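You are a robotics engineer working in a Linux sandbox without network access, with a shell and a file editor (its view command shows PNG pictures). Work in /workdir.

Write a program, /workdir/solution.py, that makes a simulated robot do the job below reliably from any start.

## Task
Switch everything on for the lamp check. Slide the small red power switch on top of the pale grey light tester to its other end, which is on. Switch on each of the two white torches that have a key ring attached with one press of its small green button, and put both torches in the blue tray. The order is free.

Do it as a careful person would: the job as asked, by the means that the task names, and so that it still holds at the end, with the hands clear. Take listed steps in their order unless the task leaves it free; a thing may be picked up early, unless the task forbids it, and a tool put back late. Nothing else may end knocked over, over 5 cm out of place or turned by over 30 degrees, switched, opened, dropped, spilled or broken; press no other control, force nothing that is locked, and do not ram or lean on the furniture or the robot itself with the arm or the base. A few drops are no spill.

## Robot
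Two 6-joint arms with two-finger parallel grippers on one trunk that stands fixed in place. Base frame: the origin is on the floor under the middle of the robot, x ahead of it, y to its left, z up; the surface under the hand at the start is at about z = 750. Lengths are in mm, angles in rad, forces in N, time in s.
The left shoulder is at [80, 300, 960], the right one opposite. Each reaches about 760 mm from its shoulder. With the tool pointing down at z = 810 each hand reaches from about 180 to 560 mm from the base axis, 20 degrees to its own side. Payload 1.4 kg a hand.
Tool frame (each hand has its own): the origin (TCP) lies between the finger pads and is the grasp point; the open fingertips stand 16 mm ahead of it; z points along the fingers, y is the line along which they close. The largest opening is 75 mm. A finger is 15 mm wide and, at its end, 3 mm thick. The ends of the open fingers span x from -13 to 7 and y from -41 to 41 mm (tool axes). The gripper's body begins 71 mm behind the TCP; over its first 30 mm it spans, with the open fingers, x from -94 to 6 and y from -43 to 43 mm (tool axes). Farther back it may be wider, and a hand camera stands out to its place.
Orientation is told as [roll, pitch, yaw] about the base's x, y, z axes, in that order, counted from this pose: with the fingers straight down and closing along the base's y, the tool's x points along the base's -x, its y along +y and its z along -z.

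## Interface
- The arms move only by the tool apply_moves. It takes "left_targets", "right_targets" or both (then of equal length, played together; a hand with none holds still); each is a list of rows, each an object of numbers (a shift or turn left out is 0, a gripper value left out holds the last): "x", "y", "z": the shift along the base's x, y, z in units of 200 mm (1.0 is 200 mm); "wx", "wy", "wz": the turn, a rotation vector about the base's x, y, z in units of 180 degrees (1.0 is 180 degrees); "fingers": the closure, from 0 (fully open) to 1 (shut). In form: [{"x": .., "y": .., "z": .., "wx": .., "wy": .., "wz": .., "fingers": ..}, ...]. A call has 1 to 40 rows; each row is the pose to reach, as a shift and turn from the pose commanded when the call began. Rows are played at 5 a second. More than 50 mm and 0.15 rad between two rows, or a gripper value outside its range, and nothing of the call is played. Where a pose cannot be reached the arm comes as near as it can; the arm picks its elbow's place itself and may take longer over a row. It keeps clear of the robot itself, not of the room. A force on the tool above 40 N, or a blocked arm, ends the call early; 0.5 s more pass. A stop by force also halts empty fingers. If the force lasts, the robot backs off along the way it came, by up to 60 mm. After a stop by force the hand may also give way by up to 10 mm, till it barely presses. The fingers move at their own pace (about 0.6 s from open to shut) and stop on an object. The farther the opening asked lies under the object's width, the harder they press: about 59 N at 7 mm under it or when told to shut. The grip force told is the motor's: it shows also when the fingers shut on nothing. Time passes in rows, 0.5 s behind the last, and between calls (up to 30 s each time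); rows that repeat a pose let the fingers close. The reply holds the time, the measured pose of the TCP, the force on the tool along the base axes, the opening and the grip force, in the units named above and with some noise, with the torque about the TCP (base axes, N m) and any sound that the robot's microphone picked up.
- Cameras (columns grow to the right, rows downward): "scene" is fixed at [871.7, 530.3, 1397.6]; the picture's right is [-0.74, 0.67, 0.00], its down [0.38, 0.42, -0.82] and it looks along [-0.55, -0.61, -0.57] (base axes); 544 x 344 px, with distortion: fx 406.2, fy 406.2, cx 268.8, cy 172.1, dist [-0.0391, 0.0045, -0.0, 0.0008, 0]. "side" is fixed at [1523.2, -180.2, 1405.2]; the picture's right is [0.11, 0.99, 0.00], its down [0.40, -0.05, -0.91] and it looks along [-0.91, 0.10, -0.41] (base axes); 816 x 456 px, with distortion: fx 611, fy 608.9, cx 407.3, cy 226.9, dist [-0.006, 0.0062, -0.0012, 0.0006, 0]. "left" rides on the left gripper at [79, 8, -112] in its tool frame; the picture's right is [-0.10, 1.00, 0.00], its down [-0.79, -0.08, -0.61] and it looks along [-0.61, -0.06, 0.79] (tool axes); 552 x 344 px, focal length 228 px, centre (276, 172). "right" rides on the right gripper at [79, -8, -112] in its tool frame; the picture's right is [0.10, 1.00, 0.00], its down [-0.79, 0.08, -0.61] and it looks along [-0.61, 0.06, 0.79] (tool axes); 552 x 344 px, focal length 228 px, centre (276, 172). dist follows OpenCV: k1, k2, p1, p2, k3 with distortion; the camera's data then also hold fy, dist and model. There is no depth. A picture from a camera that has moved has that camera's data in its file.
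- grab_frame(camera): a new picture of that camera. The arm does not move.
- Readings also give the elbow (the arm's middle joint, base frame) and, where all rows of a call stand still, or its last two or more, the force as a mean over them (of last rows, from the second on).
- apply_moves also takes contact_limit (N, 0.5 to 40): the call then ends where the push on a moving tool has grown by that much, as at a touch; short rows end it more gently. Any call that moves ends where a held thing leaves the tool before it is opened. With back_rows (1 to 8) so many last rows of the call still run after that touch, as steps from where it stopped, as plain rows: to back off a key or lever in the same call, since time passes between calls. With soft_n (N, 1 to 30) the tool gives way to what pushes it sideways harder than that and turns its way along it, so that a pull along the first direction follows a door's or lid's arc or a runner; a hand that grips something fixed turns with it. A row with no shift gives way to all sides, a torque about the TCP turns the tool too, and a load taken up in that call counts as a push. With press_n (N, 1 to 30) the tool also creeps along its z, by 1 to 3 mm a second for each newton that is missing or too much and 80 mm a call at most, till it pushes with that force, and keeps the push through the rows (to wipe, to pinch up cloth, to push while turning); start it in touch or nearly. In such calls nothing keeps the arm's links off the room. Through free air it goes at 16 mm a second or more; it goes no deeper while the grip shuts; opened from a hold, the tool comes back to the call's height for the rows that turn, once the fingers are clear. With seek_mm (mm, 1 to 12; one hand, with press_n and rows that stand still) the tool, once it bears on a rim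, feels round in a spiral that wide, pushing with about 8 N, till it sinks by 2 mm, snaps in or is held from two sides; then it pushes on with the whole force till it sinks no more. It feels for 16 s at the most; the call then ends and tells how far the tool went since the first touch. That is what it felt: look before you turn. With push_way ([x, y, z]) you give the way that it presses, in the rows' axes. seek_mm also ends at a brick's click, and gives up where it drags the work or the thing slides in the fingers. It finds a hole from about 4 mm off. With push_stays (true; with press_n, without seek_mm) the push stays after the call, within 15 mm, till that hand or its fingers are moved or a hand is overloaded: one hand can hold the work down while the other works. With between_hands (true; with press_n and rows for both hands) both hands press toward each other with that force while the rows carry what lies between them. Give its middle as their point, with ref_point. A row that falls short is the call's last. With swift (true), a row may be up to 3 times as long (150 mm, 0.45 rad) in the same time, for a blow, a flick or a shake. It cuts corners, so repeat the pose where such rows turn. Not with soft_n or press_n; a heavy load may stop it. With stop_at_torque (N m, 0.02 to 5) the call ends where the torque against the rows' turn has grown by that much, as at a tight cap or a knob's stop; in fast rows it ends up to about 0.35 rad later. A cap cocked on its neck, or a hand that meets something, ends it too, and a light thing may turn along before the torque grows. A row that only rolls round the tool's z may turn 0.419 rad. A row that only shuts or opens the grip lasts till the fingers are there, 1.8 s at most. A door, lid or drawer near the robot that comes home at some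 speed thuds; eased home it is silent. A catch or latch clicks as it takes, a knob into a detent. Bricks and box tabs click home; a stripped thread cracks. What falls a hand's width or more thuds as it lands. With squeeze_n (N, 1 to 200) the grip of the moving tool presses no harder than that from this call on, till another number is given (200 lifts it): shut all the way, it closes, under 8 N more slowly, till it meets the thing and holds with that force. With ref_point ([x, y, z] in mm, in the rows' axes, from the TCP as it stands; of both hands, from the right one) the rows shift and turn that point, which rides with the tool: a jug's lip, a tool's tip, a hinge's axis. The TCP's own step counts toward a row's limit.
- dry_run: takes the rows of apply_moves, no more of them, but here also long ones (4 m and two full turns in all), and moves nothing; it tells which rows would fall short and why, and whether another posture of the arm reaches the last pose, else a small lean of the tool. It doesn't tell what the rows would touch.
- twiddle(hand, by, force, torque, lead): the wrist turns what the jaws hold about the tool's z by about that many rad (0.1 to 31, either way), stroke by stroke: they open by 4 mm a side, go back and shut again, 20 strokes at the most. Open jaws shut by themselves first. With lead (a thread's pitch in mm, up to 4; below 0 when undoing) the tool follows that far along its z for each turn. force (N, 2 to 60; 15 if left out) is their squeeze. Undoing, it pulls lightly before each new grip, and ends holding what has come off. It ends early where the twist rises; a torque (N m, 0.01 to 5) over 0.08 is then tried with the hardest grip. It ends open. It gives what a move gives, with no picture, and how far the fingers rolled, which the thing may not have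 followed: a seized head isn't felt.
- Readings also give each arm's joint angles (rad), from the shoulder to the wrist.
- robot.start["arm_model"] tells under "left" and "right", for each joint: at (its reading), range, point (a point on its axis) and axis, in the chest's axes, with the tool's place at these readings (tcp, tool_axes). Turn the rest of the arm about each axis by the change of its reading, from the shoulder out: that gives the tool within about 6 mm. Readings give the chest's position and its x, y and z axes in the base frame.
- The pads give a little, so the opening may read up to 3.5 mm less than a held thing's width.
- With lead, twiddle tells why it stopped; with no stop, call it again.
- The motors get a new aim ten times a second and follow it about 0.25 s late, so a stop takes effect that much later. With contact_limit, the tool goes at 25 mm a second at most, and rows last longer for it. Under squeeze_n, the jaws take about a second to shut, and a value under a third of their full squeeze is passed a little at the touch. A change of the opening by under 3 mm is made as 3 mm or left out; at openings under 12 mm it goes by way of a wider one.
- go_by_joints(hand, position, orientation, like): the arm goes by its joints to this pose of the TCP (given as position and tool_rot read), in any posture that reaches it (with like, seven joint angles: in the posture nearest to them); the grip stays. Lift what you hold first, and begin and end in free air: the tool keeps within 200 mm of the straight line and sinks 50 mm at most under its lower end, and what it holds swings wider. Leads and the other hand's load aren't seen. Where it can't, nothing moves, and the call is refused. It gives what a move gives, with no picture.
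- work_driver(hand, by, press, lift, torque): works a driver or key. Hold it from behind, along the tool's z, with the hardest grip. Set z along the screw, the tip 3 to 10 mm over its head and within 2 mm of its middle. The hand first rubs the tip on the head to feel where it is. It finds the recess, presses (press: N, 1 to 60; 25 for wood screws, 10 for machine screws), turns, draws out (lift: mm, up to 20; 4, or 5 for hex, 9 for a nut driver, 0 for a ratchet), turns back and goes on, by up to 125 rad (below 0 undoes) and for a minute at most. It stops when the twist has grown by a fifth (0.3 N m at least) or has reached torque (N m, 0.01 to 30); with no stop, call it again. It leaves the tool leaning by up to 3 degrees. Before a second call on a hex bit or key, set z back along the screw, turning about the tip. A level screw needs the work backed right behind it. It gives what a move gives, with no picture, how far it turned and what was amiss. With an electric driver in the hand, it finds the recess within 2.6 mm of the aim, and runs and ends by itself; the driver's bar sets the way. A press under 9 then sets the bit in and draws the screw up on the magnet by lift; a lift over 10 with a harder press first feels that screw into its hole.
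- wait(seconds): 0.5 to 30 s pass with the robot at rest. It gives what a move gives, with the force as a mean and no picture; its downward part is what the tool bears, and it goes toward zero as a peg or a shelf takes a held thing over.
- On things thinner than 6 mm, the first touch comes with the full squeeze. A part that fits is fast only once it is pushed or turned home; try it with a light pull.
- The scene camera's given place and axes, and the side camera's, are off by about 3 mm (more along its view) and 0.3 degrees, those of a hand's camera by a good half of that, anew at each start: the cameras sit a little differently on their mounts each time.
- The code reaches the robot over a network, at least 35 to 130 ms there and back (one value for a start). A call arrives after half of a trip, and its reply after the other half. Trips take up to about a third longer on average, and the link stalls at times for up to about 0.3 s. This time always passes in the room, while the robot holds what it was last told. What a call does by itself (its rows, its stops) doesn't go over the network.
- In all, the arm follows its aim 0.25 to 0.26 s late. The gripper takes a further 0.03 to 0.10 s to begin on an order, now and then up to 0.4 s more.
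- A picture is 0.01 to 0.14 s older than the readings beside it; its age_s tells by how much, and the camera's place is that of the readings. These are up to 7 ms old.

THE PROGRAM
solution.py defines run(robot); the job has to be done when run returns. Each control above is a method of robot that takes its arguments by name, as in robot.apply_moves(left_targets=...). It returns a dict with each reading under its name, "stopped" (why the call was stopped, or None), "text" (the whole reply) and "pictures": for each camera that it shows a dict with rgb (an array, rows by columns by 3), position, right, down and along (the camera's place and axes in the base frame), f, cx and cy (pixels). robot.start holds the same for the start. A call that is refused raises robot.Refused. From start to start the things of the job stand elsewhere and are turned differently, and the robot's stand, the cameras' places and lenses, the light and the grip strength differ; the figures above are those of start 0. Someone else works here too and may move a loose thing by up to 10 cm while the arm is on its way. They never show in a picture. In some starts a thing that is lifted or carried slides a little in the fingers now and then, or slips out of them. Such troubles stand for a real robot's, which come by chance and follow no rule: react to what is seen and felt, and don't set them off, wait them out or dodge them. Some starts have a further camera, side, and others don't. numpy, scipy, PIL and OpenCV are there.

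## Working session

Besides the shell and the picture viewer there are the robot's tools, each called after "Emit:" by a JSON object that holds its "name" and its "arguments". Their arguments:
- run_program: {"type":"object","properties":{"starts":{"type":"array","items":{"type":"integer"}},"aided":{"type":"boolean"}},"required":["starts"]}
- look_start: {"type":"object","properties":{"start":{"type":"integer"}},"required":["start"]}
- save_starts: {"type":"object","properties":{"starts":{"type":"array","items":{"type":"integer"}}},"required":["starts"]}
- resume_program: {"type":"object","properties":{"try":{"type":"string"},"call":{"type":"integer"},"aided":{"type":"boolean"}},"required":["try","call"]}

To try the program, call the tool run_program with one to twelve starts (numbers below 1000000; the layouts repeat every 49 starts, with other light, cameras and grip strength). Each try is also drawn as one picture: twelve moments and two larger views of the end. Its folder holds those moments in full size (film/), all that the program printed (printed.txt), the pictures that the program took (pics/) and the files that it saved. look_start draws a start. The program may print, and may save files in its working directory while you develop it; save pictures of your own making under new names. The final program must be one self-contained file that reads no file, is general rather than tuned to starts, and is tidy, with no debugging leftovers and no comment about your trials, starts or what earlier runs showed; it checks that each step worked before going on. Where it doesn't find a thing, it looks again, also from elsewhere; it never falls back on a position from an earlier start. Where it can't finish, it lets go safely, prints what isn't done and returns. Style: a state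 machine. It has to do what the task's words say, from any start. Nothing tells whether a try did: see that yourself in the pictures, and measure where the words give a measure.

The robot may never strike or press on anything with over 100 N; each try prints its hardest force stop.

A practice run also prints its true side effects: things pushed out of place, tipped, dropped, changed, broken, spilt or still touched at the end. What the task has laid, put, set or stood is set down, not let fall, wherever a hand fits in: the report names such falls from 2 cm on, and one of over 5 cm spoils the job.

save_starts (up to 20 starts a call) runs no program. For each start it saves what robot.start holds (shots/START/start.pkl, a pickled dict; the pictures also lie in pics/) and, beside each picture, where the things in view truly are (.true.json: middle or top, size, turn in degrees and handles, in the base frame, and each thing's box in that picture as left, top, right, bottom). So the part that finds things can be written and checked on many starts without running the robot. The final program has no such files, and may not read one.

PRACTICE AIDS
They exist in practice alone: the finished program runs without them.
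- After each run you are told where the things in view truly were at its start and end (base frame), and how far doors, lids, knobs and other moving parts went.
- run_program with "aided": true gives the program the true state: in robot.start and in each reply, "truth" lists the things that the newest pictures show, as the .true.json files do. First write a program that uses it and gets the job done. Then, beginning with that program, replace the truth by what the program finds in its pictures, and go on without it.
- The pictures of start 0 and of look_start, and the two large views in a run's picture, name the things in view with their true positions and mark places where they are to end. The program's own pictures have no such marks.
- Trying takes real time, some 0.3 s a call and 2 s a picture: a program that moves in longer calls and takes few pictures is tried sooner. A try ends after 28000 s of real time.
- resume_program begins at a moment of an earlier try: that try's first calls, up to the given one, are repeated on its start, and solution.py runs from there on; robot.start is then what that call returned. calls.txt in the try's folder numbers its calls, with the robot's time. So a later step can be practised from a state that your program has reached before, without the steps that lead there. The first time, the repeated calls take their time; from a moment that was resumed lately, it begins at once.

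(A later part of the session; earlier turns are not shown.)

```bash
cd /workdir && wc -l src/*.py && cat src/80_job.py
```

```text
  194 src/10_core.py
  115 src/20_bench.py
   77 src/30_hand.py
  282 src/40_things.py
  144 src/50_terrain.py
  197 src/60_arm.py
  133 src/70_plan.py
  325 src/80_job.py
 1467 total
# ---------------------------------------------------------------- the job

# Places to look from, for the left hand and mirrored for the right: x, y, z, yaw and pitch in degrees.
LOOKOUTS = [[(375, 120, 915, -15, 4), (505, 130, 910, -15, 14)],
            [(340, 260, 900, 0, 0), (480, 290, 915, 0, 12), (450, 60, 900, -35, 12)],
            [(330, 60, 900, -60, 5), (440, 190, 900, 35, 8), (560, 120, 880, -20, 22)]]
TORCH_SQUEEZE, SLIDER_SQUEEZE = 22, 45
# Opening and squeeze for the first press and for further ones if that did not switch.
PRESS_STROKES = [(27.8, 6), (27.3, 6.5), (26.8, 7.5), (26.0, 9)]
MOST_TROUBLES, MOST_STATES = 10, 200


def glow(arm, view):
    """How much a lit torch between the fingers brightens their inner faces; about 1 for an unlit one."""
    light, view = view.rgb.astype(np.float32).mean(2), view.placed(arm.mount.c, arm.mount.R)

    def brightness(x, z):
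        patch = plane_grid(x - 3, z - 3, 7, 7, 1, arm.opening() / 2)[..., [0, 2, 1]]
        return sum(np.median(sample(light, view.project(patch * [1, sign, 1]))) for sign in (-1, 1))

    return brightness(1, -14) / max(brightness(-22, -28), 1)


class Job:
    """A state machine: each state is a method that does one step, checks it and returns the next state."""

    def __init__(self, robot):
        self.robot, self.bench = robot, BenchMap()
        self.arms = [Arm(robot, hand, self.bench) for hand in SIDE]
        self.fixed = chart_bench(robot, self.arms, self.bench)
        self.scene = Scene([self.bench.locate(arm.view_of(robot.start["pictures"][arm.hand])) for arm in self.arms]
                           + list(self.fixed.values()), self.bench)
        self.arm = self.torch = self.hold = self.spot = self.lifted_at = self.slider_on = None
        self.switched = self.confirmed = False
        self.failed, self.troubles, self.pushes = [], 0, 0

    def run(self):
        state = self.survey
        for _ in range(MOST_STATES):
            try:
                print(f'[{max(a.reply["time"] for a in self.arms):.0f}]', state.__name__) #DEV
                state = state()
            except (Trouble, self.robot.Refused) as trouble:
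                print("Trouble:", trouble)
                self.troubles += 1
                state = self.recover if self.troubles <= 2 * MOST_TROUBLES else None
            if state is None:
                break
        print("Not done: " + "; ".join(self.undone()) if self.undone() else "Done.")

    def undone(self):
        torches = self.scene.torches
        counts = (("not found", 2 - len(torches)), ("not switched on", sum(not torch.lit for torch in torches)),
                  ("not in the tray", sum(not in_tray(torch.pose, self.scene.tray) for torch in torches)))
        return ["the tester is not switched on"] * (not self.switched) + \
            [f"{count} of the torches {fault}" for fault, count in counts if count]

    # ------------------------------------------------------------ helpers

    def go(self, arm, p, R):
        """Takes an empty hand to a pose, or above it, after the other one has left the work area."""
        if arm is not self.arm:
            self.park()
        self.arm = arm
        arm.travel(p, R, self.scene.terrain(), gripper_points(FULL_OPENING), 40)
        if arm.opening() < FULL_OPENING - 2:
            arm.grip(FULL_OPENING)

    def park(self):
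        if self.arm:
            self.go(self.arm, *self.arm.home)
        self.arm = None

    def back_off(self, distance=30):
        p, R = self.arm.pose()
        self.arm.line(p - distance * R[:, 2], R, step=8)

    def sight(self, torch, view, search=0):
        """Updates a torch's pose from a picture."""
        pose = relocate(torch.pose, self.scene.masked(view), search)
        if not pose:
            raise Trouble("the torch is not where it was")
        print('   sight', pose.p.round(1), round(math.degrees(wrap(pose.yaw)), 1), 'fit', round(pose.fit, 2), 'contrast', round(pose.contrast(view)[0], 2), 'ring', round(ring_evidence(pose, view), 2), 'slot', round(slot_evidence(pose, view), 2), 'glow', round(glow(self.arm, view), 2), view.located, len(self.robot.log) - 1) #DEV
        torch.pose = pose

    def align(self, target, refresh, tolerance):
        """Brings the hand down into its hold on a thing, which `refresh` finds anew in each picture."""
        arm, hold = self.arm, self.hold
        p, R = hold.on(target)
        arm.line(p - 28 * R[:, 2], R, opening=hold.opening, squeeze_n=200)
        arm.settle(p - 28 * R[:, 2], R, 2.0, 2)
        target = refresh(arm.look())
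        if norm(hold.on(target)[0] - p) > 4:
            p, R = hold.on(target)
            arm.settle(p - 28 * R[:, 2], R, 2.0, 2)
        for _ in range(5):
            arm.settle(*hold.on(target))
            view = arm.look()
            target = refresh(view)
            miss = target.local(arm.pose()[0]) - hold.p
            print('   miss', miss.round(1), np.degrees(to_rotvec(arm.pose()[1] @ hold.on(target)[1].T)).round(1)) #DEV
            if (np.abs(miss) < tolerance).all() and norm(to_rotvec(arm.pose()[1] @ hold.on(target)[1].T)) < 0.08:
                return view
        raise Trouble("the hand did not get into its place")

    def refresh_torch(self, view):
        self.sight(self.torch, view)
        return self.torch.pose

    # ------------------------------------------------------------ states

    def survey(self):
        """Looks over the bench, from further places if something is missing."""
        views, known = [], self.scene.torches
        for lookouts in LOOKOUTS:
            for arm in sorted(self.arms, key=lambda arm: arm is not self.arm):
                side = SIDE[arm.hand]
                poses = [(np.array([x, y * side, z], float), tool_axes(rad(yaw * side), rad(pitch)))
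                         for x, y, z, yaw, pitch in lookouts]
                for p, R in poses + self.tray_lookout(arm):
                    self.go(arm, p, R)
                    views.append(arm.look())
            self.park()
            views = [view for view in views if view.located]
            fixed = [View(self.robot.grab_frame(camera=name)["pictures"][name]).placed(view.c, view.R)
                     for name, view in self.fixed.items()]
            self.scene = Scene(views + fixed, self.bench, known)
            self.robot.note('survey', views + fixed) #DEV
            if self.scene.tester and self.scene.tray and len(self.scene.torches) == 2:
                break
        print('   ', [(t.p.round(1), round(math.degrees(wrap(t.yaw)), 1)) for t in [self.scene.tester, self.scene.tray] + [t.pose for t in self.scene.torches] if t], [t.lit for t in self.scene.torches]) #DEV
        self.confirmed = True
        return self.choose

    def tray_lookout(self, arm):
        """A pose that looks down into the tray, if it is on this arm's side."""
        tray = self.scene.tray
        if tray is None or (tray.p[1] > 0) != (arm.hand == "left"):
            return []
        way = tray.p - shoulder(arm.hand)
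        yaw = math.atan2(way[1], way[0])
        return [(tray.p - 30 * heading(yaw) + 150 * UP, tool_axes(yaw, rad(6)))]

    def choose(self):
        if not self.switched and self.scene.tester and self.pushes < 6:
            return self.slide
        waiting = [torch for torch in self.scene.torches if not (torch.lit and in_tray(torch.pose, self.scene.tray))]
        waiting.sort(key=lambda torch: (not torch.lit, torch is not self.torch, norm(torch.pose.p[:2])))
        for torch in waiting:
            planner = TorchPlanner(self.scene, self.arms, self.failed, torch)
            for plan, state in ((planner.press, self.press), (planner.grasp, self.pick)):
                step = plan()
                if step:
                    self.torch, self.confirmed = torch, False
                    return self.approach(*step, state)
        return self.finish if self.confirmed else self.survey

    def approach(self, arm, hold, state):
        """Hovers over the torch and checks that it lies as the plan assumed."""
        torch, expected, self.hold = self.torch, self.torch.pose, hold
        p, R = hold.on(expected)
        print('   plan', state.__name__, arm.hand, Rotation.from_matrix(hold.R @ TOOL_DOWN).as_euler('ZXY', degrees=True).round() * [1, 1, -1], 'ease', arm.ease(p, R).round(2)) #DEV
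        self.go(arm, p - 28 * R[:, 2] + 30 * UP, R)
        view = arm.look()
        self.sight(torch, view, search=30)
        if slot_evidence(torch.pose, view) * torch.side < -0.1:
            torch.turn_over()
            return self.choose
        moved = norm(torch.pose.p - expected.p) > 6 or abs(wrap(torch.pose.yaw - expected.yaw)) > 0.15
        return self.choose if moved or arm.ease(*hold.on(torch.pose)) < 0 else state

    def slide(self):
        """Pinches the tester's switch and pushes it to its far end."""
        scene = self.scene
        self.pushes += 1
        self.confirmed = False
        options = Planner(scene, self.arms, self.failed, scene.tester).ranked(
            SLIDER_GRASPS, np.r_[scene.tester.place(SLIDER_OFF + [SLIDER_TRAVEL / 2, 0, 0]), scene.tester.yaw])
        if not options:
            raise Trouble("the tester's switch is out of reach")
        _, arm, self.hold = options[0]

        def refresh(view):
            tester = scene.tester.track([view], (16, 9, 5, 2))
            slider = tester.fit > 0.35 and find_slider(tester, view)
            print('   tester', tester.p.round(1), round(math.degrees(tester.yaw), 1), round(tester.fit, 2), slider and (slider.p.round(1), round(slider.travel, 1), round(slider.fit, 2)), view.located, len(self.robot.log) - 1) #DEV
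            if not slider:
                raise Trouble("the tester is not where it was")
            scene.tester = tester
            return slider

        def inspect():
            p, R = self.hold.on(Thing(SLIDER, scene.tester.place(SLIDER_OFF), scene.tester.yaw))
            self.go(arm, p + HOVER * UP, R)
            return refresh(arm.look())

        slider = inspect()
        if self.slider_on is None:
            self.slider_on = SLIDER_TRAVEL + np.clip(slider.travel, -1.5, 1.5)
        remaining = self.slider_on - slider.travel
        if remaining > 0.6:
            self.align(slider, refresh, [2.5, 4, 1.6])
            arm.grip(0, SLIDER_SQUEEZE, hold=6)
            if not 6 < arm.opening() < 15:
                raise Trouble("the fingers missed the tester's switch")
            weight = min(14 + 3 * self.pushes, 23)
            arm.push(heading(slider.yaw), remaining + 0.4 * self.pushes, weight, weight)
            arm.grip(self.hold.opening)
            self.back_off()
            remaining = self.slider_on - inspect().travel
        self.switched = remaining <= 0.6
        return self.choose

    def press(self):
        """Presses the torch's button once and checks by its glow that it is lit."""
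        arm, torch = self.arm, self.torch
        before = glow(arm, self.align(torch.pose, self.refresh_torch, [1.9, 2.0, 2.0]))
        torch.lit = before > 2.3
        if not torch.lit:
            arm.grip(*PRESS_STROKES[min(torch.misses, len(PRESS_STROKES) - 1)], hold=8)
            print('   pressed', arm.opening(), arm.reply[arm.hand + '_finger_force']) #DEV
            arm.grip(self.hold.opening, hold=4)
            view = arm.look()
            torch.lit = glow(arm, view) > 1.4 * before
            torch.misses += not torch.lit
            self.sight(torch, view, search=15)
        self.back_off()
        if torch.misses > 6:
            raise Trouble("the torch does not light")
        return self.choose

    def pick(self):
        arm, torch = self.arm, self.torch
        self.align(torch.pose, self.refresh_torch, [3.5, 4.0, 2.0])
        arm.clicks = 0
        arm.grip(0, TORCH_SQUEEZE, hold=6)
        print('   gripped', arm.opening(), arm.reply[arm.hand + '_finger_force']) #DEV
        if not 24 < arm.opening() < self.hold.opening - 4:
            raise Trouble("the fingers did not close on the torch")
        self.gauge(torch.pose, arm.look())
        self.lifted_at = arm.pose()
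        return self.carry

    def gauge(self, expected, view):
        """Measures how the torch sits in the hand."""
        held = relocate(expected, self.scene.masked(view)) or expected
        print('   gauge', expected.local(held.p).round(1), round(math.degrees(held.yaw - expected.yaw), 1), round(held.fit, 2), view.located, len(self.robot.log) - 1) #DEV
        p, R = self.arm.pose()
        self.hold = Holds(held.local(p), rot_z(-held.yaw) @ R, self.hold.opening, 0.0)

    def carry(self):
        """Carries the torch low over the bench to its next spot; a tray that has moved is followed."""
        arm, torch, scene = self.arm, self.torch, self.scene
        score, spot = TorchPlanner(scene, self.arms, self.failed, torch).destination(arm, self.hold)
        if score <= NO_WAY:
            raise Trouble("there is no place for the torch")
        print('   to', spot[:3].round(1), round(math.degrees(wrap(spot[3]))), round(score, 2)) #DEV
        self.spot = Thing(torch.pose.shape, spot[:3], spot[3])
        p, R = self.hold.on(self.spot)
        if not in_tray(self.spot, scene.tray):
            # Coming in head first lets the key ring trail behind rather than end up under the torch.
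            self.move_load(p - 45 * heading(self.spot.yaw), R)
        self.move_load(p, R)
        view = arm.look()
        p, R = arm.pose()
        axes = R @ self.hold.R.T
        self.gauge(Thing(torch.pose.shape, p - axes @ self.hold.p, math.atan2(axes[1, 0], axes[0, 0])), view)
        if in_tray(self.spot, scene.tray):
            tray = relocate(scene.tray, view, 110)
            print('   tray', tray and (tray.p.round(1), round(math.degrees(wrap(tray.yaw)), 1), round(tray.fit, 2), tray.contrast(view))) #DEV
            if not tray:
                raise Trouble("the tray is not where it was")
            if scene.move_tray(tray) > 6:
                return self.carry
        return self.set_down

    def move_load(self, p, R):
        arm, hold = self.arm, self.hold
        load = (self.torch.pose.shape.coarse.reshape(-1, 3) - hold.p) @ hold.R
        arm.travel(p, R, self.scene.terrain(self.torch), np.vstack([gripper_points(32), load]), 14, step=20, low=True)
        if arm.opening() < 20:
            raise Trouble("the torch slipped out")

    def lower_and_release(self, p, R):
        arm = self.arm
        arm.settle(np.r_[p[:2], arm.pose()[0][2]], R, 2.0, 3)
        arm.settle(p - UP, R, tries=1)
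        for _ in range(2):
            if arm.pose()[0][2] > p[2] + 1:
                arm.settle(np.r_[arm.pose()[0][:2], p[2] - 1], R, tries=1)
        print('   lowered', (arm.pose()[0] - p).round(1), arm.opening()) #DEV
        arm.grip(self.hold.opening, hold=4)
        self.lifted_at = None
        if arm.clicks:
            self.torch.lit = False

    def set_down(self):
        arm, torch = self.arm, self.torch
        self.lower_and_release(*self.hold.on(self.spot))
        torch.pose = self.spot
        self.back_off(28)
        arm.rise(30)
        self.sight(torch, arm.look(), search=30)
        return self.choose

    def recover(self):
        """Gets the hand clear, with a torch still in it laid back first."""
        arm, lifted_at, self.lifted_at = self.arm, self.lifted_at, None
        if arm:
            self.failed.append((arm, lifted_at[1] if lifted_at else arm.pose()[1]))
            if lifted_at and arm.opening() > 20:
                self.move_load(*lifted_at)
                self.lower_and_release(*lifted_at)
            elif lifted_at:
                self.torch.pose.p[:2] = arm.pose()[0][:2]
            arm.grip(max(arm.opening(), 50))
            arm.rise(40)
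        return self.survey if self.troubles < MOST_TROUBLES else self.finish

    def finish(self):
        self.park()


def run(robot):
    Job(robot).run()
```

```bash
cd /workdir && cat src/60_arm.py src/70_plan.py
```

```text
# ---------------------------------------------------------------- the arms

HOVER = 55.0


class Trouble(Exception):
    """A step did not work."""


class Arm:
    """One arm with its camera. Poses given to it and told by it are true poses."""

    FRICTION = np.array([2.0, 8.0, 3.0, 1.5, 1.5, 3.0]) * 1e-3
    STIFFNESS = np.array([80.0, 80.0, 80.0, 10.0, 10.0, 10.0]) * 1e3
    FLEX = 0.22

    def __init__(self, robot, hand, bench):
        self.robot, self.hand, self.bench = robot, hand, bench
        self.mount = Mount(hand)
        self.reply = robot.start
        self.aim = self.reading()
        self.shift, self.twist = np.zeros(3), np.eye(3)
        self.home = self.reading()
        self.clicks = 0

    def reading(self):
        roll, pitch, yaw = self.reply[self.hand + "_tool_rot"]
        return np.array(self.reply[self.hand + "_position"], float), euler("ZYX", yaw, pitch, roll) @ TOOL_DOWN

    def pose(self):
        p, R = self.reading()
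        return p + self.shift, self.twist @ R

    def as_read(self, p, R):
        return np.asarray(p, float) - self.shift, self.twist.T @ R

    def opening(self):
        return self.reply[self.hand + "_width"]

    def view_of(self, picture):
        if self.opening() > FULL_OPENING - 0.5 and len(self.mount.evidence) < 8:
            self.mount.learn(View(picture))
        return self.mount.view(picture, *self.pose(), self.opening())

    def trust(self, view):
        """Takes a located view as the hand's true pose."""
        (p, R), (read_p, read_R) = self.mount.tool_pose(view), self.reading()
        self.shift, self.twist = p - read_p, R @ read_R.T

    def look(self):
        """A new picture; `located` tells whether the bench's print confirmed its pose."""
        view = self.view_of(self.robot.grab_frame(camera=self.hand)["pictures"][self.hand])
        located = self.bench.locate(view, (6.0, 0.03), 24) or self.bench.locate(view, (10.0, 0.08), 48)
        if located:
            view = located
            self.trust(view)
            self.bench.add(view)
        view.located = bool(located)
        return view

    def ease(self, p, R):
        """The joints' margin at poses and on the way down to them, up to a comfortable one."""
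        p, R = self.as_read(p, R)
        margin = np.minimum(joint_margin(self.hand, p, R), joint_margin(self.hand, p + HOVER * UP, R))
        return np.where(p[..., 1] * SIDE[self.hand] > -150, np.minimum(margin, 0.3), -1.0)

    def play(self, aims, opening=None, **options):
        """Plays a list of aims, which are poses as read."""
        while aims:
            p0, R0 = self.aim
            rows = []
            for p, R in aims[:40]:
                turn = to_rotvec(R @ R0.T)
                if rows and norm(turn) > 2.0:
                    break
                row = dict(zip(("x", "y", "z", "wx", "wy", "wz"), np.r_[(p - p0) / 200, turn / math.pi].tolist()))
                if opening is not None:
                    row["fingers"] = float(np.clip(1 - opening / FULL_OPENING, 0, 1))
                rows.append(row)
            self.reply = self.robot.apply_moves(**{self.hand + "_targets": rows}, **options)
            self.clicks += "click" in self.reply["text"]
            if self.reply["stopped"]:
                self.aim = self.reading()
                raise Trouble(f"the {self.hand} arm was stopped: {self.reply['stopped']}")
            self.aim, aims = aims[len(rows) - 1], aims[len(rows):]

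    def rows_through(self, aims, step, hold=2):
        """Short enough steps from the present aim through these ones."""
        rows = [self.aim]
        for p, R in aims:
            p0, R0 = rows[-1]
            turn = to_rotvec(R @ R0.T)
            n = max(1, math.ceil(norm(p - p0) / step), math.ceil(norm(turn) / 0.12))
            rows += [(p0 + (p - p0) * i / n, from_rotvec(turn * i / n) @ R0) for i in range(1, n + 1)]
        return rows[1:] + rows[-1:] * hold

    def within_reach(self, p, R):
        return forward(self.hand, np.clip(inverse(self.hand, p, R), JOINT_LOW - 0.06, JOINT_HIGH + 0.03))

    def line(self, p, R, step=15, **options):
        self.play(self.rows_through([self.within_reach(*self.as_read(p, R))], step), **options)

    def rise(self, height, **options):
        p, R = self.pose()
        self.line(p + height * UP, R, **options)

    def travel(self, p, R, terrain, points, gap, step=35, low=False, **options):
        """Goes to a pose, or as far above it as keeps the points `gap` over the terrain all the way.

        With `low` it goes no higher than that either.
        """
        q0, q1 = inverse(self.hand, *self.aim), inverse(self.hand, *self.as_read(p, R))
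        P, A = forward(self.hand, np.linspace(q0, q1, 9))
        turn = norm(to_rotvec(A[1:] @ np.swapaxes(A[:-1], 1, 2))).max()
        count = math.ceil(8 * max(norm(np.diff(P, axis=0)).max() / (0.7 * step), turn / 0.11, 0.1))
        P, A = forward(self.hand, np.linspace(q0, q1, count + 1))
        heights = P[:, 2] + gap - terrain.clearance(P + self.shift, self.twist @ A, points, 18)
        heights = maximum_filter1d(heights if low else np.maximum(heights, P[:, 2]), 3)
        index = np.arange(count + 1)
        P[:, 2] = (heights - 0.6 * step * np.abs(index[:, None] - index)).max(1)
        aims = list(zip(*self.within_reach(P, A)))
        self.play(self.rows_through(aims[:1] + aims, step), **options)

    def settle(self, p, R, tolerance=0.6, tries=5):
        """Works the joints' friction out of the last millimetres, then lets them rest."""
        goal = self.as_read(p, R)
        wanted = inverse(self.hand, *goal)
        for _ in range(tries):
            now = self.reading()
            if norm(now[0] - goal[0]) < tolerance and norm(to_rotvec(now[1] @ goal[1].T)) < 0.02:
                break
            q, aimed = inverse(self.hand, *now), inverse(self.hand, *self.aim)
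            way = np.sign(wanted - q)
            slack = np.maximum(self.FRICTION - (aimed - q) * way, 0) * (np.abs(wanted - q) > 0.0015)
            lead = np.clip(aimed - q + slack * way, -0.03, 0.03)
            self.play(self.rows_through([forward(self.hand, wanted + lead)], 10))
        self.rest()

    def rest(self):
        self.play(self.rows_through([self.reading()], 8, hold=1))

    def bear(self, pose, force):
        """Leads the aim so far that the soft joints, held at this pose as read, press with this force."""
        q = inverse(self.hand, *pose)
        levers = (forward(self.hand, q + 1e-4 * np.eye(6))[0] - forward(self.hand, q)[0]) / 1e-4
        self.play(self.rows_through([forward(self.hand, q + levers @ force / self.STIFFNESS)], 6, hold=1))
        print('   bear', np.round(force, 1), (self.reading()[0] - pose[0]).round(1), np.degrees(to_rotvec(self.reading()[1] @ pose[1].T)).round(1), 'lead', (self.aim[0] - self.reading()[0]).round(0), self.reply[self.hand + '_ft_force'], self.opening()) #DEV

    def push(self, way, distance, most, weight):
        """Bears down with `weight` and pushes along a level way, by this distance or with up to `most` N."""
        p, R = self.reading()
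        self.bear((p, R), -weight * UP)
        start, force, gone = self.reading()[0], 5.0, 0.0
        while gone - self.FLEX * force < distance and force < most:
            self.bear((p + gone * way, R), force * way - weight * UP)
            step = (self.reading()[0] - start) @ way - gone
            gone, force = gone + step, force + 1.5 * (step < 1.5)
            print('   gone', round(gone, 1), round(gone - self.FLEX * force, 1)) #DEV
        for load in (4 * way - weight / 2 * UP, 2.5 * way):
            self.bear((p + (gone - self.FLEX * force / 2) * way, R), load)
        self.rest()

    def grip(self, opening, force=200, hold=3):
        self.play([self.aim] * hold, opening, squeeze_n=force)


def chart_bench(robot, arms, bench):
    """Starts the bench's map and gives the fixed cameras' views at their refined poses.

    At the start the hands are where they are read, which gives the map its scale and place.
    """
    pictures = robot.start["pictures"]
    fixed = {name: View(pictures[name]) for name in ("scene", "side") if name in pictures}
    rough = BenchMap()
    for i, view in enumerate(fixed.values()):
        rough.add((i and rough.locate(view, (4.0, 0.007), 30)) or view)
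    anchors = []
    for arm in arms:
        view = rough.locate(arm.view_of(pictures[arm.hand]), (10.0, 0.08), 48)
        if view:
            anchors.append((arm, view, *arm.mount.tool_pose(view)))
    turn = np.eye(3)
    if len(anchors) == 2:
        seen, read = anchors[0][2] - anchors[1][2], arms[0].reading()[0] - arms[1].reading()[0]
        turn = rot_z(math.atan2(read[1], read[0]) - math.atan2(seen[1], seen[0]))
    for arm, view, p, R in anchors:
        view = view.placed(arm.reading()[0] + turn @ (view.c - p), turn @ view.R)
        arm.trust(view)
        bench.add(view)
    for name, view in fixed.items():
        located = bench.locate(view, (3.0, 0.005), 24)
        print('chart',name,len(anchors),located and ((located.c-view.c).round(1),np.degrees(to_rotvec(located.R@view.R.T)).round(2))) #DEV
        fixed[name] = located or view
        bench.add(fixed[name])
    return fixed


# ---------------------------------------------------------------- choosing how to take and where to put

PAD = np.array([-4.0, 0.0, 7.0])
LINE_OF_SIGHT = polyline([[79, 0, -112], [25, 0, -15]], 6)
NO_WAY = -9.0


class Holds:
    """Tool poses in a thing's frame, each with its opening and with a cost for being less sure."""

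    def __init__(self, p, R, opening, cost):
        self.p, self.R = p, R
        self.opening, self.cost = np.broadcast_to(opening, p.shape[:-1]), np.broadcast_to(cost, p.shape[:-1])

    def __getitem__(self, index):
        return Holds(self.p[index], self.R[index], self.opening[index], self.cost[index])

    def at(self, spots):
        """The tool poses for things at these spots (x, y, z, yaw)."""
        Z = rot_z(spots[..., 3])
        return spots[..., :3] + turned(Z, self.p), Z @ self.R

    def on(self, thing):
        return self.at(np.r_[thing.p, thing.yaw])


def pinches(middle, opening, floor, skews=(0,), rolls=(0, -10, 10, -18, 18, -25, 25)):
    """Holds across a thing's x axis with the pads at `middle` and the fingertips just over `floor`."""
    way, skew, pitch, roll = np.radians(combinations([0, 180], skews, [-15, 0, 10, 20, 27, 33, 38], rolls))
    R = tool_axes(way + skew, pitch, roll)
    opening = opening + 16 * np.abs(skew) - 14 * np.abs(roll)
    p = middle - turned(R, PAD)
    lowest = p[:, 2] + (R[:, 2] @ gripper_points(0).T).min(1) - opening / 2 * np.abs(R[:, 2, 1])
    p[:, 2] += np.maximum(floor * (1 - 1.8 * np.abs(roll)) - lowest, 0)
    return Holds(p, R, opening, 0.1 * np.abs(pitch - 0.1) + 0.5 * np.abs(roll) + 0.4 * np.abs(skew))


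def grasps(side):
    """Holds on the torch's body. A skewed one turns the finger on the button's side away from the button."""
    return pinches([-12, 0, TORCH_AXIS], 50, 3.5, skews=-side * np.array([0, 15, 30]))


def presses(side):
    """Holds at which closing the fingers pushes the button in, with the torch's other flank as the backing."""
    pitch = np.radians([0, 8, 15])
    p = np.stack([8.7 - 11 * np.tan(pitch), np.full(3, 1.0 * side), np.full(3, 24.0)], -1)
    return Holds(p, tool_axes(rad(8) * side, pitch), 48.0, 0.3 * pitch)


PLAIN_GRASPS = pinches([-12, 0, TORCH_AXIS], 50, 3.5, rolls=[0])
SLIDER_GRASPS = pinches([0, 0, 5], 34, 2.2, rolls=(0, -10, 10))


class Planner:
    """Rates holds and spots for one thing by the joints' margin and the room round the hand."""

    def __init__(self, scene, arms, failed, thing):
        self.scene, self.arms, self.failed = scene, arms, failed
        self.solid, self.cluttered = scene.terrain(thing, clutter=False), scene.terrain(thing)

    def rate(self, arm, holds, spots, load=np.zeros((0, 3)), bonus=0.0, most=200):
        """A score for each pairing of holds and spots; the room is worked out for the best ones only."""
        p, R = holds.at(spots)
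        ease = arm.ease(p, R)
        score = np.where(ease > 0.01, ease - holds.cost + bonus, NO_WAY).ravel()
        order = np.argsort(-score)
        score[order[most:]] = NO_WAY
        openings = np.broadcast_to(holds.opening, ease.shape).ravel()
        best = order[:most][score[order[:most]] > NO_WAY]
        for opening in np.unique(openings[best]):
            some = best[openings[best] == opening]
            pose = p.reshape(-1, 3)[some], R.reshape(-1, 3, 3)[some], np.vstack([gripper_points(opening), load])
            score[some] -= 0.12 * (self.cluttered.clearance(*pose, 3) < -3)
            score[some] -= sum(0.08 * (self.solid.clearance(*pose, margin) < -3) for margin in (9, 15))
            score[some[self.solid.clearance(*pose, 3) < -3]] = NO_WAY
        return score.reshape(ease.shape)

    def ranked(self, holds, spot):
        """The usable (score, arm, hold) at a spot, best first. A blocked view and a past failure count against one."""
        p, R = holds.at(spot)
        blind = self.solid.clearance(p, R, LINE_OF_SIGHT, 6) < 0
        options = []
        for arm in self.arms:
            scores = self.rate(arm, holds, spot)
            failures = sum((R * axes).sum((1, 2)) > 2.75 for hand, axes in self.failed if hand is arm)
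            options += [(score, arm, holds[i]) for i, score in enumerate(scores - 0.4 * blind - 0.15 * failures)
                        if scores[i] > NO_WAY]
        return sorted(options, key=lambda option: -option[0])


class TorchPlanner(Planner):
    """Finds a torch's next step: a press, a move to the tray, or a move to a better spot on the bench."""

    def __init__(self, scene, arms, failed, torch):
        super().__init__(scene, arms, failed, torch)
        self.torch = torch
        self.slots, ring_room = scene.slots()
        self.slot_bonus = 0.6 + 0.004 * np.minimum(ring_room, 12)
        self.stations, room = scene.stations(torch)
        worth = np.max([self.onward(arm) for arm in arms], 0)
        if not torch.lit:
            worth = np.minimum(worth, np.max([self.reach(arm, presses(torch.side)).max(1) for arm in arms], 0))
        way = norm(self.stations[:, :3] - torch.pose.p)
        self.station_bonus = np.where(worth > 0.02, 1.5 * worth, -1) + 0.005 * np.minimum(room, 90) - 0.0002 * way - 0.9

    def reach(self, arm, holds):
        return arm.ease(*holds.at(self.stations[:, None])) - holds.cost

    def onward(self, arm):
        """For each station, how easily this arm takes a torch from there to the tray."""
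        into_tray = [self.rate(arm, PLAIN_GRASPS[i], self.slots, most=100).max() for i in range(len(PLAIN_GRASPS.p))]
        return np.minimum(self.reach(arm, PLAIN_GRASPS), np.where(np.array(into_tray) > NO_WAY, 0.3, NO_WAY)).max(1, initial=NO_WAY)

    def destination(self, arm, hold):
        """The best (score, spot) for the torch, held like this."""
        load = (self.torch.pose.shape.coarse[::2, ::2].reshape(-1, 3) - hold.p) @ hold.R
        choices = [(self.stations, self.station_bonus)] + ([(self.slots, self.slot_bonus)] if self.torch.lit else [])
        spots, bonus = (np.concatenate(parts) for parts in zip(*choices))
        scores = self.rate(arm, hold, spots, load, bonus, most=120)
        return (scores.max(), spots[scores.argmax()]) if len(spots) else (NO_WAY, None)

    def press(self):
        options = [] if self.torch.lit or in_tray(self.torch.pose, self.scene.tray) else \
            self.ranked(presses(self.torch.side), self.torch.spot())
        return options[0][1:] if options and options[0][0] > -0.05 else None

    def grasp(self):
        options = self.ranked(grasps(self.torch.side), self.torch.spot())
        options = [option for arm in self.arms for option in [o for o in options if o[1] is arm][:14]]
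        totals = [score + self.destination(arm, hold)[0] for score, arm, hold in options]
        return options[np.argmax(totals)][1:] if options and max(totals) > NO_WAY / 2 else None
```

```bash
cd /workdir && cat src/10_core.py src/20_bench.py src/30_hand.py
```

```text
import copy
import math

import cv2
import numpy as np
from scipy.ndimage import maximum_filter1d
from scipy.optimize import least_squares
from scipy.spatial.transform import Rotation

# ---------------------------------------------------------------- geometry (mm, rad)

BENCH_Z = 750.0
UP = np.array([0.0, 0.0, 1.0])
TOOL_DOWN = np.diag([-1.0, 1.0, -1.0])
SIDE = {"left": 1, "right": -1}
rad = math.radians


def euler(order, *angles):
    """Rotation matrices from angles, which may be arrays."""
    angles = np.stack(np.broadcast_arrays(*angles), -1)
    matrices = Rotation.from_euler(order, angles.reshape(-1, len(order))).as_matrix()
    return matrices.reshape(angles.shape[:-1] + (3, 3))


def rot_z(a):
    return euler("z", a)


def tool_axes(yaw, pitch=0.0, roll=0.0):
    """Fingers down, camera behind; pitch leans the fingers forward, roll to the left."""
    return euler("ZXY", yaw, roll, -pitch) @ TOOL_DOWN


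def to_rotvec(R):
    return Rotation.from_matrix(R).as_rotvec()


def from_rotvec(v):
    return Rotation.from_rotvec(v).as_matrix()


def turned(R, v):
    return (R @ np.asarray(v, float)[..., None])[..., 0]


def norm(v):
    return np.linalg.norm(v, axis=-1)


def dot(a, b):
    return (a * b).sum(-1)


def wrap(a):
    return (a + math.pi) % (2 * math.pi) - math.pi


def heading(a):
    return np.stack([np.cos(a), np.sin(a), np.zeros_like(a)], -1)


def combinations(*values):
    """One flat array per list of values, which together run through all their combinations."""
    return [a.ravel() for a in np.meshgrid(*values, indexing="ij")]


def polyline(corners, spacing):
    corners = np.asarray(corners, float)
    pieces = [np.linspace(a, b, math.ceil(norm(b - a) / spacing), endpoint=False)
              for a, b in zip(corners, corners[1:])]
    return np.vstack(pieces + [corners[-1:]])


def plane_grid(x0, y0, rows, cols, step, z):
    xs, ys = np.meshgrid(x0 + step * np.arange(rows), y0 + step * np.arange(cols), indexing="ij")
    return np.stack([xs, ys, np.full_like(xs, z, float)], -1)


def blur(a, sigma):
    return cv2.GaussianBlur(np.asarray(a, np.float32), (0, 0), sigma)


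def grow(mask, pixels):
    disc = cv2.getStructuringElement(cv2.MORPH_ELLIPSE, (2 * pixels + 1,) * 2)
    return cv2.dilate(mask.astype(np.uint8), disc) > 0


def sample(image, uv):
    """Values of an image at an array (a, b, 2) of pixel positions."""
    uv = uv.astype(np.float32)
    return cv2.remap(image, uv[..., 0], uv[..., 1], cv2.INTER_LINEAR)


# ---------------------------------------------------------------- arm kinematics

UPPER_ARM, FOREARM, ELBOW_BEND, WRIST, HAND, HAND_OFFSET = 264.0, 252.3, 0.240, 73.9, 166.5, 44.0
JOINT_LOW = np.array([-1.9, -0.5, 0.55, -1.3, -1.25, -1.88])
JOINT_HIGH = np.array([1.9, 1.85, 2.75, 1.36, 1.25, 1.88])


def shoulder(hand):
    return np.array([60.0, 300.0 * SIDE[hand], 960.0])


def inverse(hand, p, R):
    """Joint angles for tool poses; for one out of reach, those of the nearest pose."""
    w = p - HAND * R[..., 2] - HAND_OFFSET * R[..., 0] - shoulder(hand)
    azimuth = np.arctan2(w[..., 1], w[..., 0])
    out, across = heading(azimuth), heading(azimuth + math.pi / 2)
    pitch = np.arctan2(dot(R[..., 2], out), R[..., 2, 2]) % (2 * math.pi)
    r, z = dot(w, out) - 20 - WRIST * np.sin(pitch), w[..., 2] - WRIST * np.cos(pitch)
    c = np.clip((r * r + z * z - UPPER_ARM ** 2 - FOREARM ** 2) / (2 * UPPER_ARM * FOREARM), -1, 0.97)
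    elbow = np.arccos(c)
    lift = np.arctan2(r, z) - np.arctan2(FOREARM * np.sin(elbow), UPPER_ARM + FOREARM * c)
    lean = np.arcsin(np.clip(dot(R[..., 2], across), -1, 1))
    roll = np.arctan2(dot(R[..., 0], across), dot(R[..., 1], across))
    return np.stack([azimuth, lift, elbow + ELBOW_BEND, pitch - lift - elbow - ELBOW_BEND, lean, roll], -1)


def forward(hand, q):
    azimuth, lift, elbow, wrist, lean, roll = np.moveaxis(q, -1, 0)
    links = (UPPER_ARM, lift), (FOREARM, lift + elbow - ELBOW_BEND), (WRIST, lift + elbow + wrist)
    r, z = 20 + sum(n * np.sin(a) for n, a in links), sum(n * np.cos(a) for n, a in links)
    R = euler("ZYX", azimuth, lift + elbow + wrist, -lean) @ rot_z(roll)
    p = shoulder(hand) + r[..., None] * heading(azimuth) + z[..., None] * UP
    return p + HAND * R[..., 2] + HAND_OFFSET * R[..., 0], R


def joint_margin(hand, p, R):
    """How far poses are inside the joint ranges (rad); negative outside."""
    q = inverse(hand, p, R)
    return np.minimum(q - JOINT_LOW, JOINT_HIGH - q).min(-1)


# ---------------------------------------------------------------- cameras

class View:
    """A picture with its camera; `hidden` marks the pixels that the own gripper covers."""

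    def __init__(self, picture):
        self.rgb = np.asarray(picture["rgb"])
        self.c = np.array(picture["position"], float)
        axes = np.array([picture["right"], picture["down"], picture["along"]], float).T
        self.R = Rotation.from_matrix(axes).as_matrix()
        self.f = np.array([picture["f"], picture.get("fy", picture["f"])], float)
        self.centre = np.array([picture["cx"], picture["cy"]], float) - 0.5
        self.dist = np.array(picture.get("dist", [0.0] * 5), float)
        self.hidden = np.zeros(self.rgb.shape[:2], bool)
        self.features = {}

    def feature(self, colour):
        if colour not in self.features:
            self.features[colour] = blur(colour(self), 0.6)
        return self.features[colour]

    def placed(self, c, R):
        view = copy.copy(self)
        view.c, view.R = c, R
        return view

    def project(self, points):
        q = (np.asarray(points, float) - self.c) @ self.R
        depth = np.maximum(q[..., 2], 1.0)
        x, y = q[..., 0] / depth, q[..., 1] / depth
        if self.dist.any():
            k1, k2, p1, p2, k3 = self.dist
            r = np.minimum(x * x + y * y, 2.0)
            x, y = x * k + 2 * p1 * x * y + p2 * (r + 2 * x * x), y * k + p1 * (r + 2 * y * y) + 2 * p2 * x * y
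        return np.stack([x, y], -1) * self.f + self.centre

    def on_plane(self, uv, z):
        """The points at height z that these pixels show."""
        n = (np.asarray(uv, float) - self.centre) / self.f
        if self.dist.any():
            n = cv2.undistortPoints(n.reshape(-1, 1, 2), np.eye(3), self.dist).reshape(n.shape)
        ray = np.concatenate([n, np.ones(n.shape[:-1] + (1,))], -1) @ self.R.T
        return self.c + ray * ((z - self.c[2]) / np.minimum(ray[..., 2:], -1e-3))

    def shows(self, uv, border=1):
        """Whether pixels lie in the picture and clear of the gripper."""
        rows, cols = self.hidden.shape
        u, v = uv[..., 0], uv[..., 1]
        inside = (u >= border) & (u <= cols - 1 - border) & (v >= border) & (v <= rows - 1 - border)
        return inside & ~self.hidden[np.clip(v, 0, rows - 1).round().astype(int),
                                     np.clip(u, 0, cols - 1).round().astype(int)]

    def pixel_size(self, points):
        """Millimetres of a level surface per pixel at these points."""
        d = np.asarray(points, float) - self.c
        return np.sqrt(np.maximum(d @ self.R[:, 2], 1) ** 3 / np.maximum(-d[..., 2], 1)) / self.f[0]


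# ---------------------------------------------------------------- camera pose from the bench's print

class BenchMap:
    """A top view of the print on the bench, built from the pictures of this run.

    The joint readings place a hand camera only roughly; matching its picture with
    this map gives its true pose.
    """

    STEP = 1.5

    def __init__(self):
        self.grid = plane_grid(60, -660, 540, 880, self.STEP, BENCH_Z)
        self.total = np.zeros(self.grid.shape[:2], np.float32)
        self.weight = np.zeros_like(self.total)

    def _window(self, view):
        """The part of the map that a view can show sharply."""
        reach = 2.2 * (view.c[2] - BENCH_Z)
        middle = view.c[:2] + 0.6 * reach * view.R[:2, 2]
        lo = np.maximum((middle - reach - self.grid[0, 0, :2]) / self.STEP, 0).astype(int)
        hi = np.maximum((middle + reach - self.grid[0, 0, :2]) / self.STEP, 1).astype(int)
        return slice(lo[0], hi[0]), slice(lo[1], hi[1])

    def _flatten(self, view, grid):
        """The print's contrast on the grid, and where it is seen."""
        rgb = blur(view.rgb, 0.5)
        r, g, b = np.moveaxis(rgb, -1, 0)
        things = (rgb.min(2) > 165) | (b > 1.6 * r + 15) | (g > 1.2 * np.maximum(r, b) + 5) | (r > 2 * g + 10)
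        uv = view.project(grid)
        ray = grid - view.c
        seen = view.shows(uv) & (sample(grow(things, 2).astype(np.float32), uv) < 0.01)
        seen &= -ray[..., 2] > 0.33 * np.linalg.norm(ray, axis=-1)
        ink = sample((r - b) / (rgb.mean(2) + 40), uv)
        wide = 15 / self.STEP
        return (ink - blur(ink * seen, wide) / (blur(seen, wide) + 1e-3)) * seen, seen

    def add(self, view):
        window = self._window(view)
        ink, seen = self._flatten(view, self.grid[window])
        weight = seen / (view.pixel_size(self.grid[window]) ** 2 + 2)
        # Things off the bench's plane would blur the map: a view counts where it agrees with it.
        old, new = blur(self.total[window] / (self.weight[window] + 1e-6), 1.5), blur(ink, 1.5)
        agreement = blur(old * new, 8) / np.sqrt(blur(old * old, 8) * blur(new * new, 8) + 1e-8)
        weight *= np.where(self.weight[window] > 0, np.clip(agreement / 0.4 - 1, 0.15, 1) ** 2, 1)
        self.total[window] += weight * ink
        self.weight[window] += weight

    def _matches(self, view, half, radius, sigma):
        """Pairs of bench points: where the view puts a patch, and where the map has it."""
        window = self._window(view)
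        grid, known = self.grid[window], self.weight[window] > 0
        ink, seen = self._flatten(view, grid)
        ink = blur(ink, sigma / self.STEP)
        reference = blur(self.total[window] / (self.weight[window] + 1e-6), sigma / self.STEP)
        h, r = int(half / self.STEP), math.ceil(radius / self.STEP)
        offsets = np.arange(-h, h)
        here, there = [], []
        for i in range(h + r, ink.shape[0] - h - r, h):
            for j in range(h + r, ink.shape[1] - h - r, h):
                box = slice(i - h, i + h), slice(j - h, j + h)
                patch = ink[box]
                if seen[box].mean() < 0.65 or known[box].mean() < 0.6 or patch.std() < 0.008:
                    continue
                fit = cv2.matchTemplate(reference[i - h - r:i + h + r, j - h - r:j + h + r], patch,
                                        cv2.TM_CCOEFF_NORMED)
                _, best, _, (b, a) = cv2.minMaxLoc(fit)
                if best < 0.5 or min(a, b) == 0 or max(a, b) == 2 * r:
                    continue
                shift = [k - r + 0.5 * (lo - hi) / (lo + hi - 2 * best - 1e-9)
                         for k, lo, hi in ((a, fit[a - 1, b], fit[a + 1, b]), (b, fit[a, b - 1], fit[a, b + 1]))]
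                energy = patch * patch / (patch * patch).sum()
                middle = grid[i, j] + self.STEP * np.array([energy.sum(1) @ offsets, energy.sum(0) @ offsets, 0])
                here.append(middle)
                there.append(middle + self.STEP * np.array(shift + [0]))
        return np.array(here), np.array(there)

    def locate(self, view, spread=(8.0, 0.06), search=36):
        """The view at its true pose, or None. spread: the given pose's error (mm, rad)."""
        start, x = view, np.zeros(6)
        scale = np.repeat(spread, 3)
        rng = np.random.default_rng(0)

        def pose(x):
            return start.c + x[:3] * scale[:3], from_rotvec(x[3:] * scale[3:]) @ start.R

        for half, radius, sigma, tolerance in ((36, search, 3.0, 4.0), (27, 9, 2.0, 2.0), (21, 4, 1.5, 1.5)):
            here, there = self._matches(view, half, radius, sigma)
            if len(here) < 8:
                return None
            rays = (here - view.c) @ view.R
            size = np.maximum(view.pixel_size(here), 1)[:, None] ** 0.5

            def misses(x):
                c, R = pose(x)
                d = rays @ R.T
                return (c + d * ((BENCH_Z - c[2]) / np.minimum(d[:, 2:], -1)) - there)[:, :2] / size

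            if radius == search:
                e0 = misses(x)
                J = np.stack([(misses(x + 0.1 * e) - e0) / 0.1 for e in np.eye(6)], -1)
                picks = rng.integers(len(here), size=(400, 4))
                A, y = J[picks].reshape(400, 8, 6), e0[picks].reshape(400, 8, 1)
                trials = -np.linalg.solve(A.swapaxes(1, 2) @ A + np.eye(6), A.swapaxes(1, 2) @ y)[..., 0]
                errors = np.linalg.norm(e0 + np.einsum("nij,tj->tni", J, trials), axis=-1)
                x = trials[np.argmax((errors < tolerance).sum(1) - 0.1 * (trials ** 2).sum(1))]
            x = least_squares(lambda x: np.r_[misses(x).ravel(), 0.3 * x], x, loss="cauchy",
                              f_scale=tolerance / 2).x
            view = start.placed(*pose(x))
        good = np.linalg.norm(misses(x), axis=1) < 1.0
        if good.sum() < max(15, 0.45 * len(good)) or np.linalg.eigvalsh(np.cov(here[good, :2].T))[0] < 20 ** 2:
            return None
        return view


# ---------------------------------------------------------------- the gripper in its own camera

FULL_OPENING = 75.0
# Edges of a finger as the hand camera sees them: tool x, distance outward from the pad, tool z.
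FINGER_INNER = np.array([[4.4, -0.1, 14.7], [-5.1, 0.0, 15.0], [-12.6, 0.3, 7.7], [-20.1, 0.5, -0.3],
                         [-27.1, 0.8, -9.6], [-33.1, 1.2, -16.3]])
FINGER_OUTER = np.array([[5.4, 4.0, 11.7], [4.4, 5.5, 7.7], [3.9, 6.8, 2.7], [3.9, 7.7, -2.3],
                         [5.2, 7.8, -9.0], [7.4, 9.4, -19.9], [7.9, 12.0, -27.3], [8.5, 15.7, -37.8]])
FINGER_ROOT = np.array([[9.0, 24.0, -55.0], [9.0, 0.0, -55.0], [-50.0, 2.0, -45.0], [-50.0, 24.0, -55.0]])


def finger(edge, sign, opening):
    return (edge + [0, opening / 2, 0]) * [1, sign, 1]


class Mount:
    """Where a hand's camera sits in the tool frame, refined from the fingers' outline."""

    SHIFTS = np.arange(-12, 12.01, 0.25)

    def __init__(self, hand):
        s = SIDE[hand]
        self.nominal = np.array([79.0, 8.0 * s, -112.0])
        self.c = self.nominal
        axes = [[-0.0975 * s, 0.9952, 0], [-0.7869, -0.077 * s, -0.6122], [-0.6093, -0.0597 * s, 0.7907]]
        self.R = Rotation.from_matrix(np.array(axes).T).as_matrix()
        self.evidence = []

    def learn(self, view):
        """Takes in a picture with the fingers fully open."""
        view = view.placed(self.nominal, self.R)
        points, normals = [], []
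        for sign in (-1, 1):
            for edge, outward in ((FINGER_INNER, -sign), (FINGER_OUTER, sign)):
                corners = finger(edge, sign, FULL_OPENING)
                for a, b in zip(corners, corners[1:]):
                    du, dv = view.project(b) - view.project(a)
                    points += [a + (b - a) * t for t in (0.125, 0.375, 0.625, 0.875)]
                    normals += [np.array([dv, -du]) * np.sign(dv) * outward / math.hypot(du, dv)] * 4
        points, normals = np.array(points), np.array(normals)
        uv = view.project(points)
        colours = sample(blur(np.sqrt(view.rgb.astype(np.float32)), 0.7),
                         uv[:, None] + normals[:, None] * self.SHIFTS[:, None])
        step = np.linalg.norm(np.roll(colours, -3, 1) - np.roll(colours, 3, 1), axis=2)
        step[:, :3] = step[:, -3:] = 0
        edge = np.maximum(step - np.maximum.reduce([np.roll(step, k, 1) for k in (12, 16, 20)]), 0)
        self.evidence.append(edge / (edge.max(1, keepdims=True) + 0.5))
        edge, rows = np.mean(self.evidence, 0), np.arange(len(points))
        J = np.stack([((view.placed(self.nominal + e, self.R).project(points) - uv) * normals).sum(1)
                      for e in np.eye(3)])
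        best = np.zeros(3)
        for span, pitch in ((5.0, 0.5), (0.8, 0.1)):
            line = np.arange(-span, span + 0.01, pitch)
            trials = best + np.stack(np.meshgrid(line, line, line), -1).reshape(-1, 3)
            k = np.clip((trials @ J - self.SHIFTS[0]) / 0.25, 0, len(self.SHIFTS) - 1.01)
            i = k.astype(int)
            score = (edge[rows, i] * (i + 1 - k) + edge[rows, i + 1] * (k - i)).mean(1)
            best = trials[np.argmax(score - 0.0005 * (trials ** 2).sum(1))]
        self.c = self.nominal + best

    def view(self, picture, p, R, opening):
        """The picture as taken from the tool pose (p, R)."""
        view = View(picture).placed(self.c, self.R)
        hidden = np.zeros(view.hidden.shape, np.uint8)
        for sign in (-1, 1):
            corners = view.project(finger(np.vstack([FINGER_INNER, FINGER_OUTER, FINGER_ROOT]), sign, opening))
            cv2.fillConvexPoly(hidden, cv2.convexHull(corners.round().astype(np.int32)), 1)
        body = [[x, y, z] for x, z in ((5, -58), (-40, -100)) for y in (-opening / 2 - 24, opening / 2 + 24)]
        cv2.fillConvexPoly(hidden, cv2.convexHull(view.project(body).round().astype(np.int32)), 1)
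        view.hidden = grow(hidden, 2)
        return view.placed(p + R @ self.c, R @ self.R)

    def tool_pose(self, view):
        R = view.R @ self.R.T
        return view.c - R @ self.c, R
```

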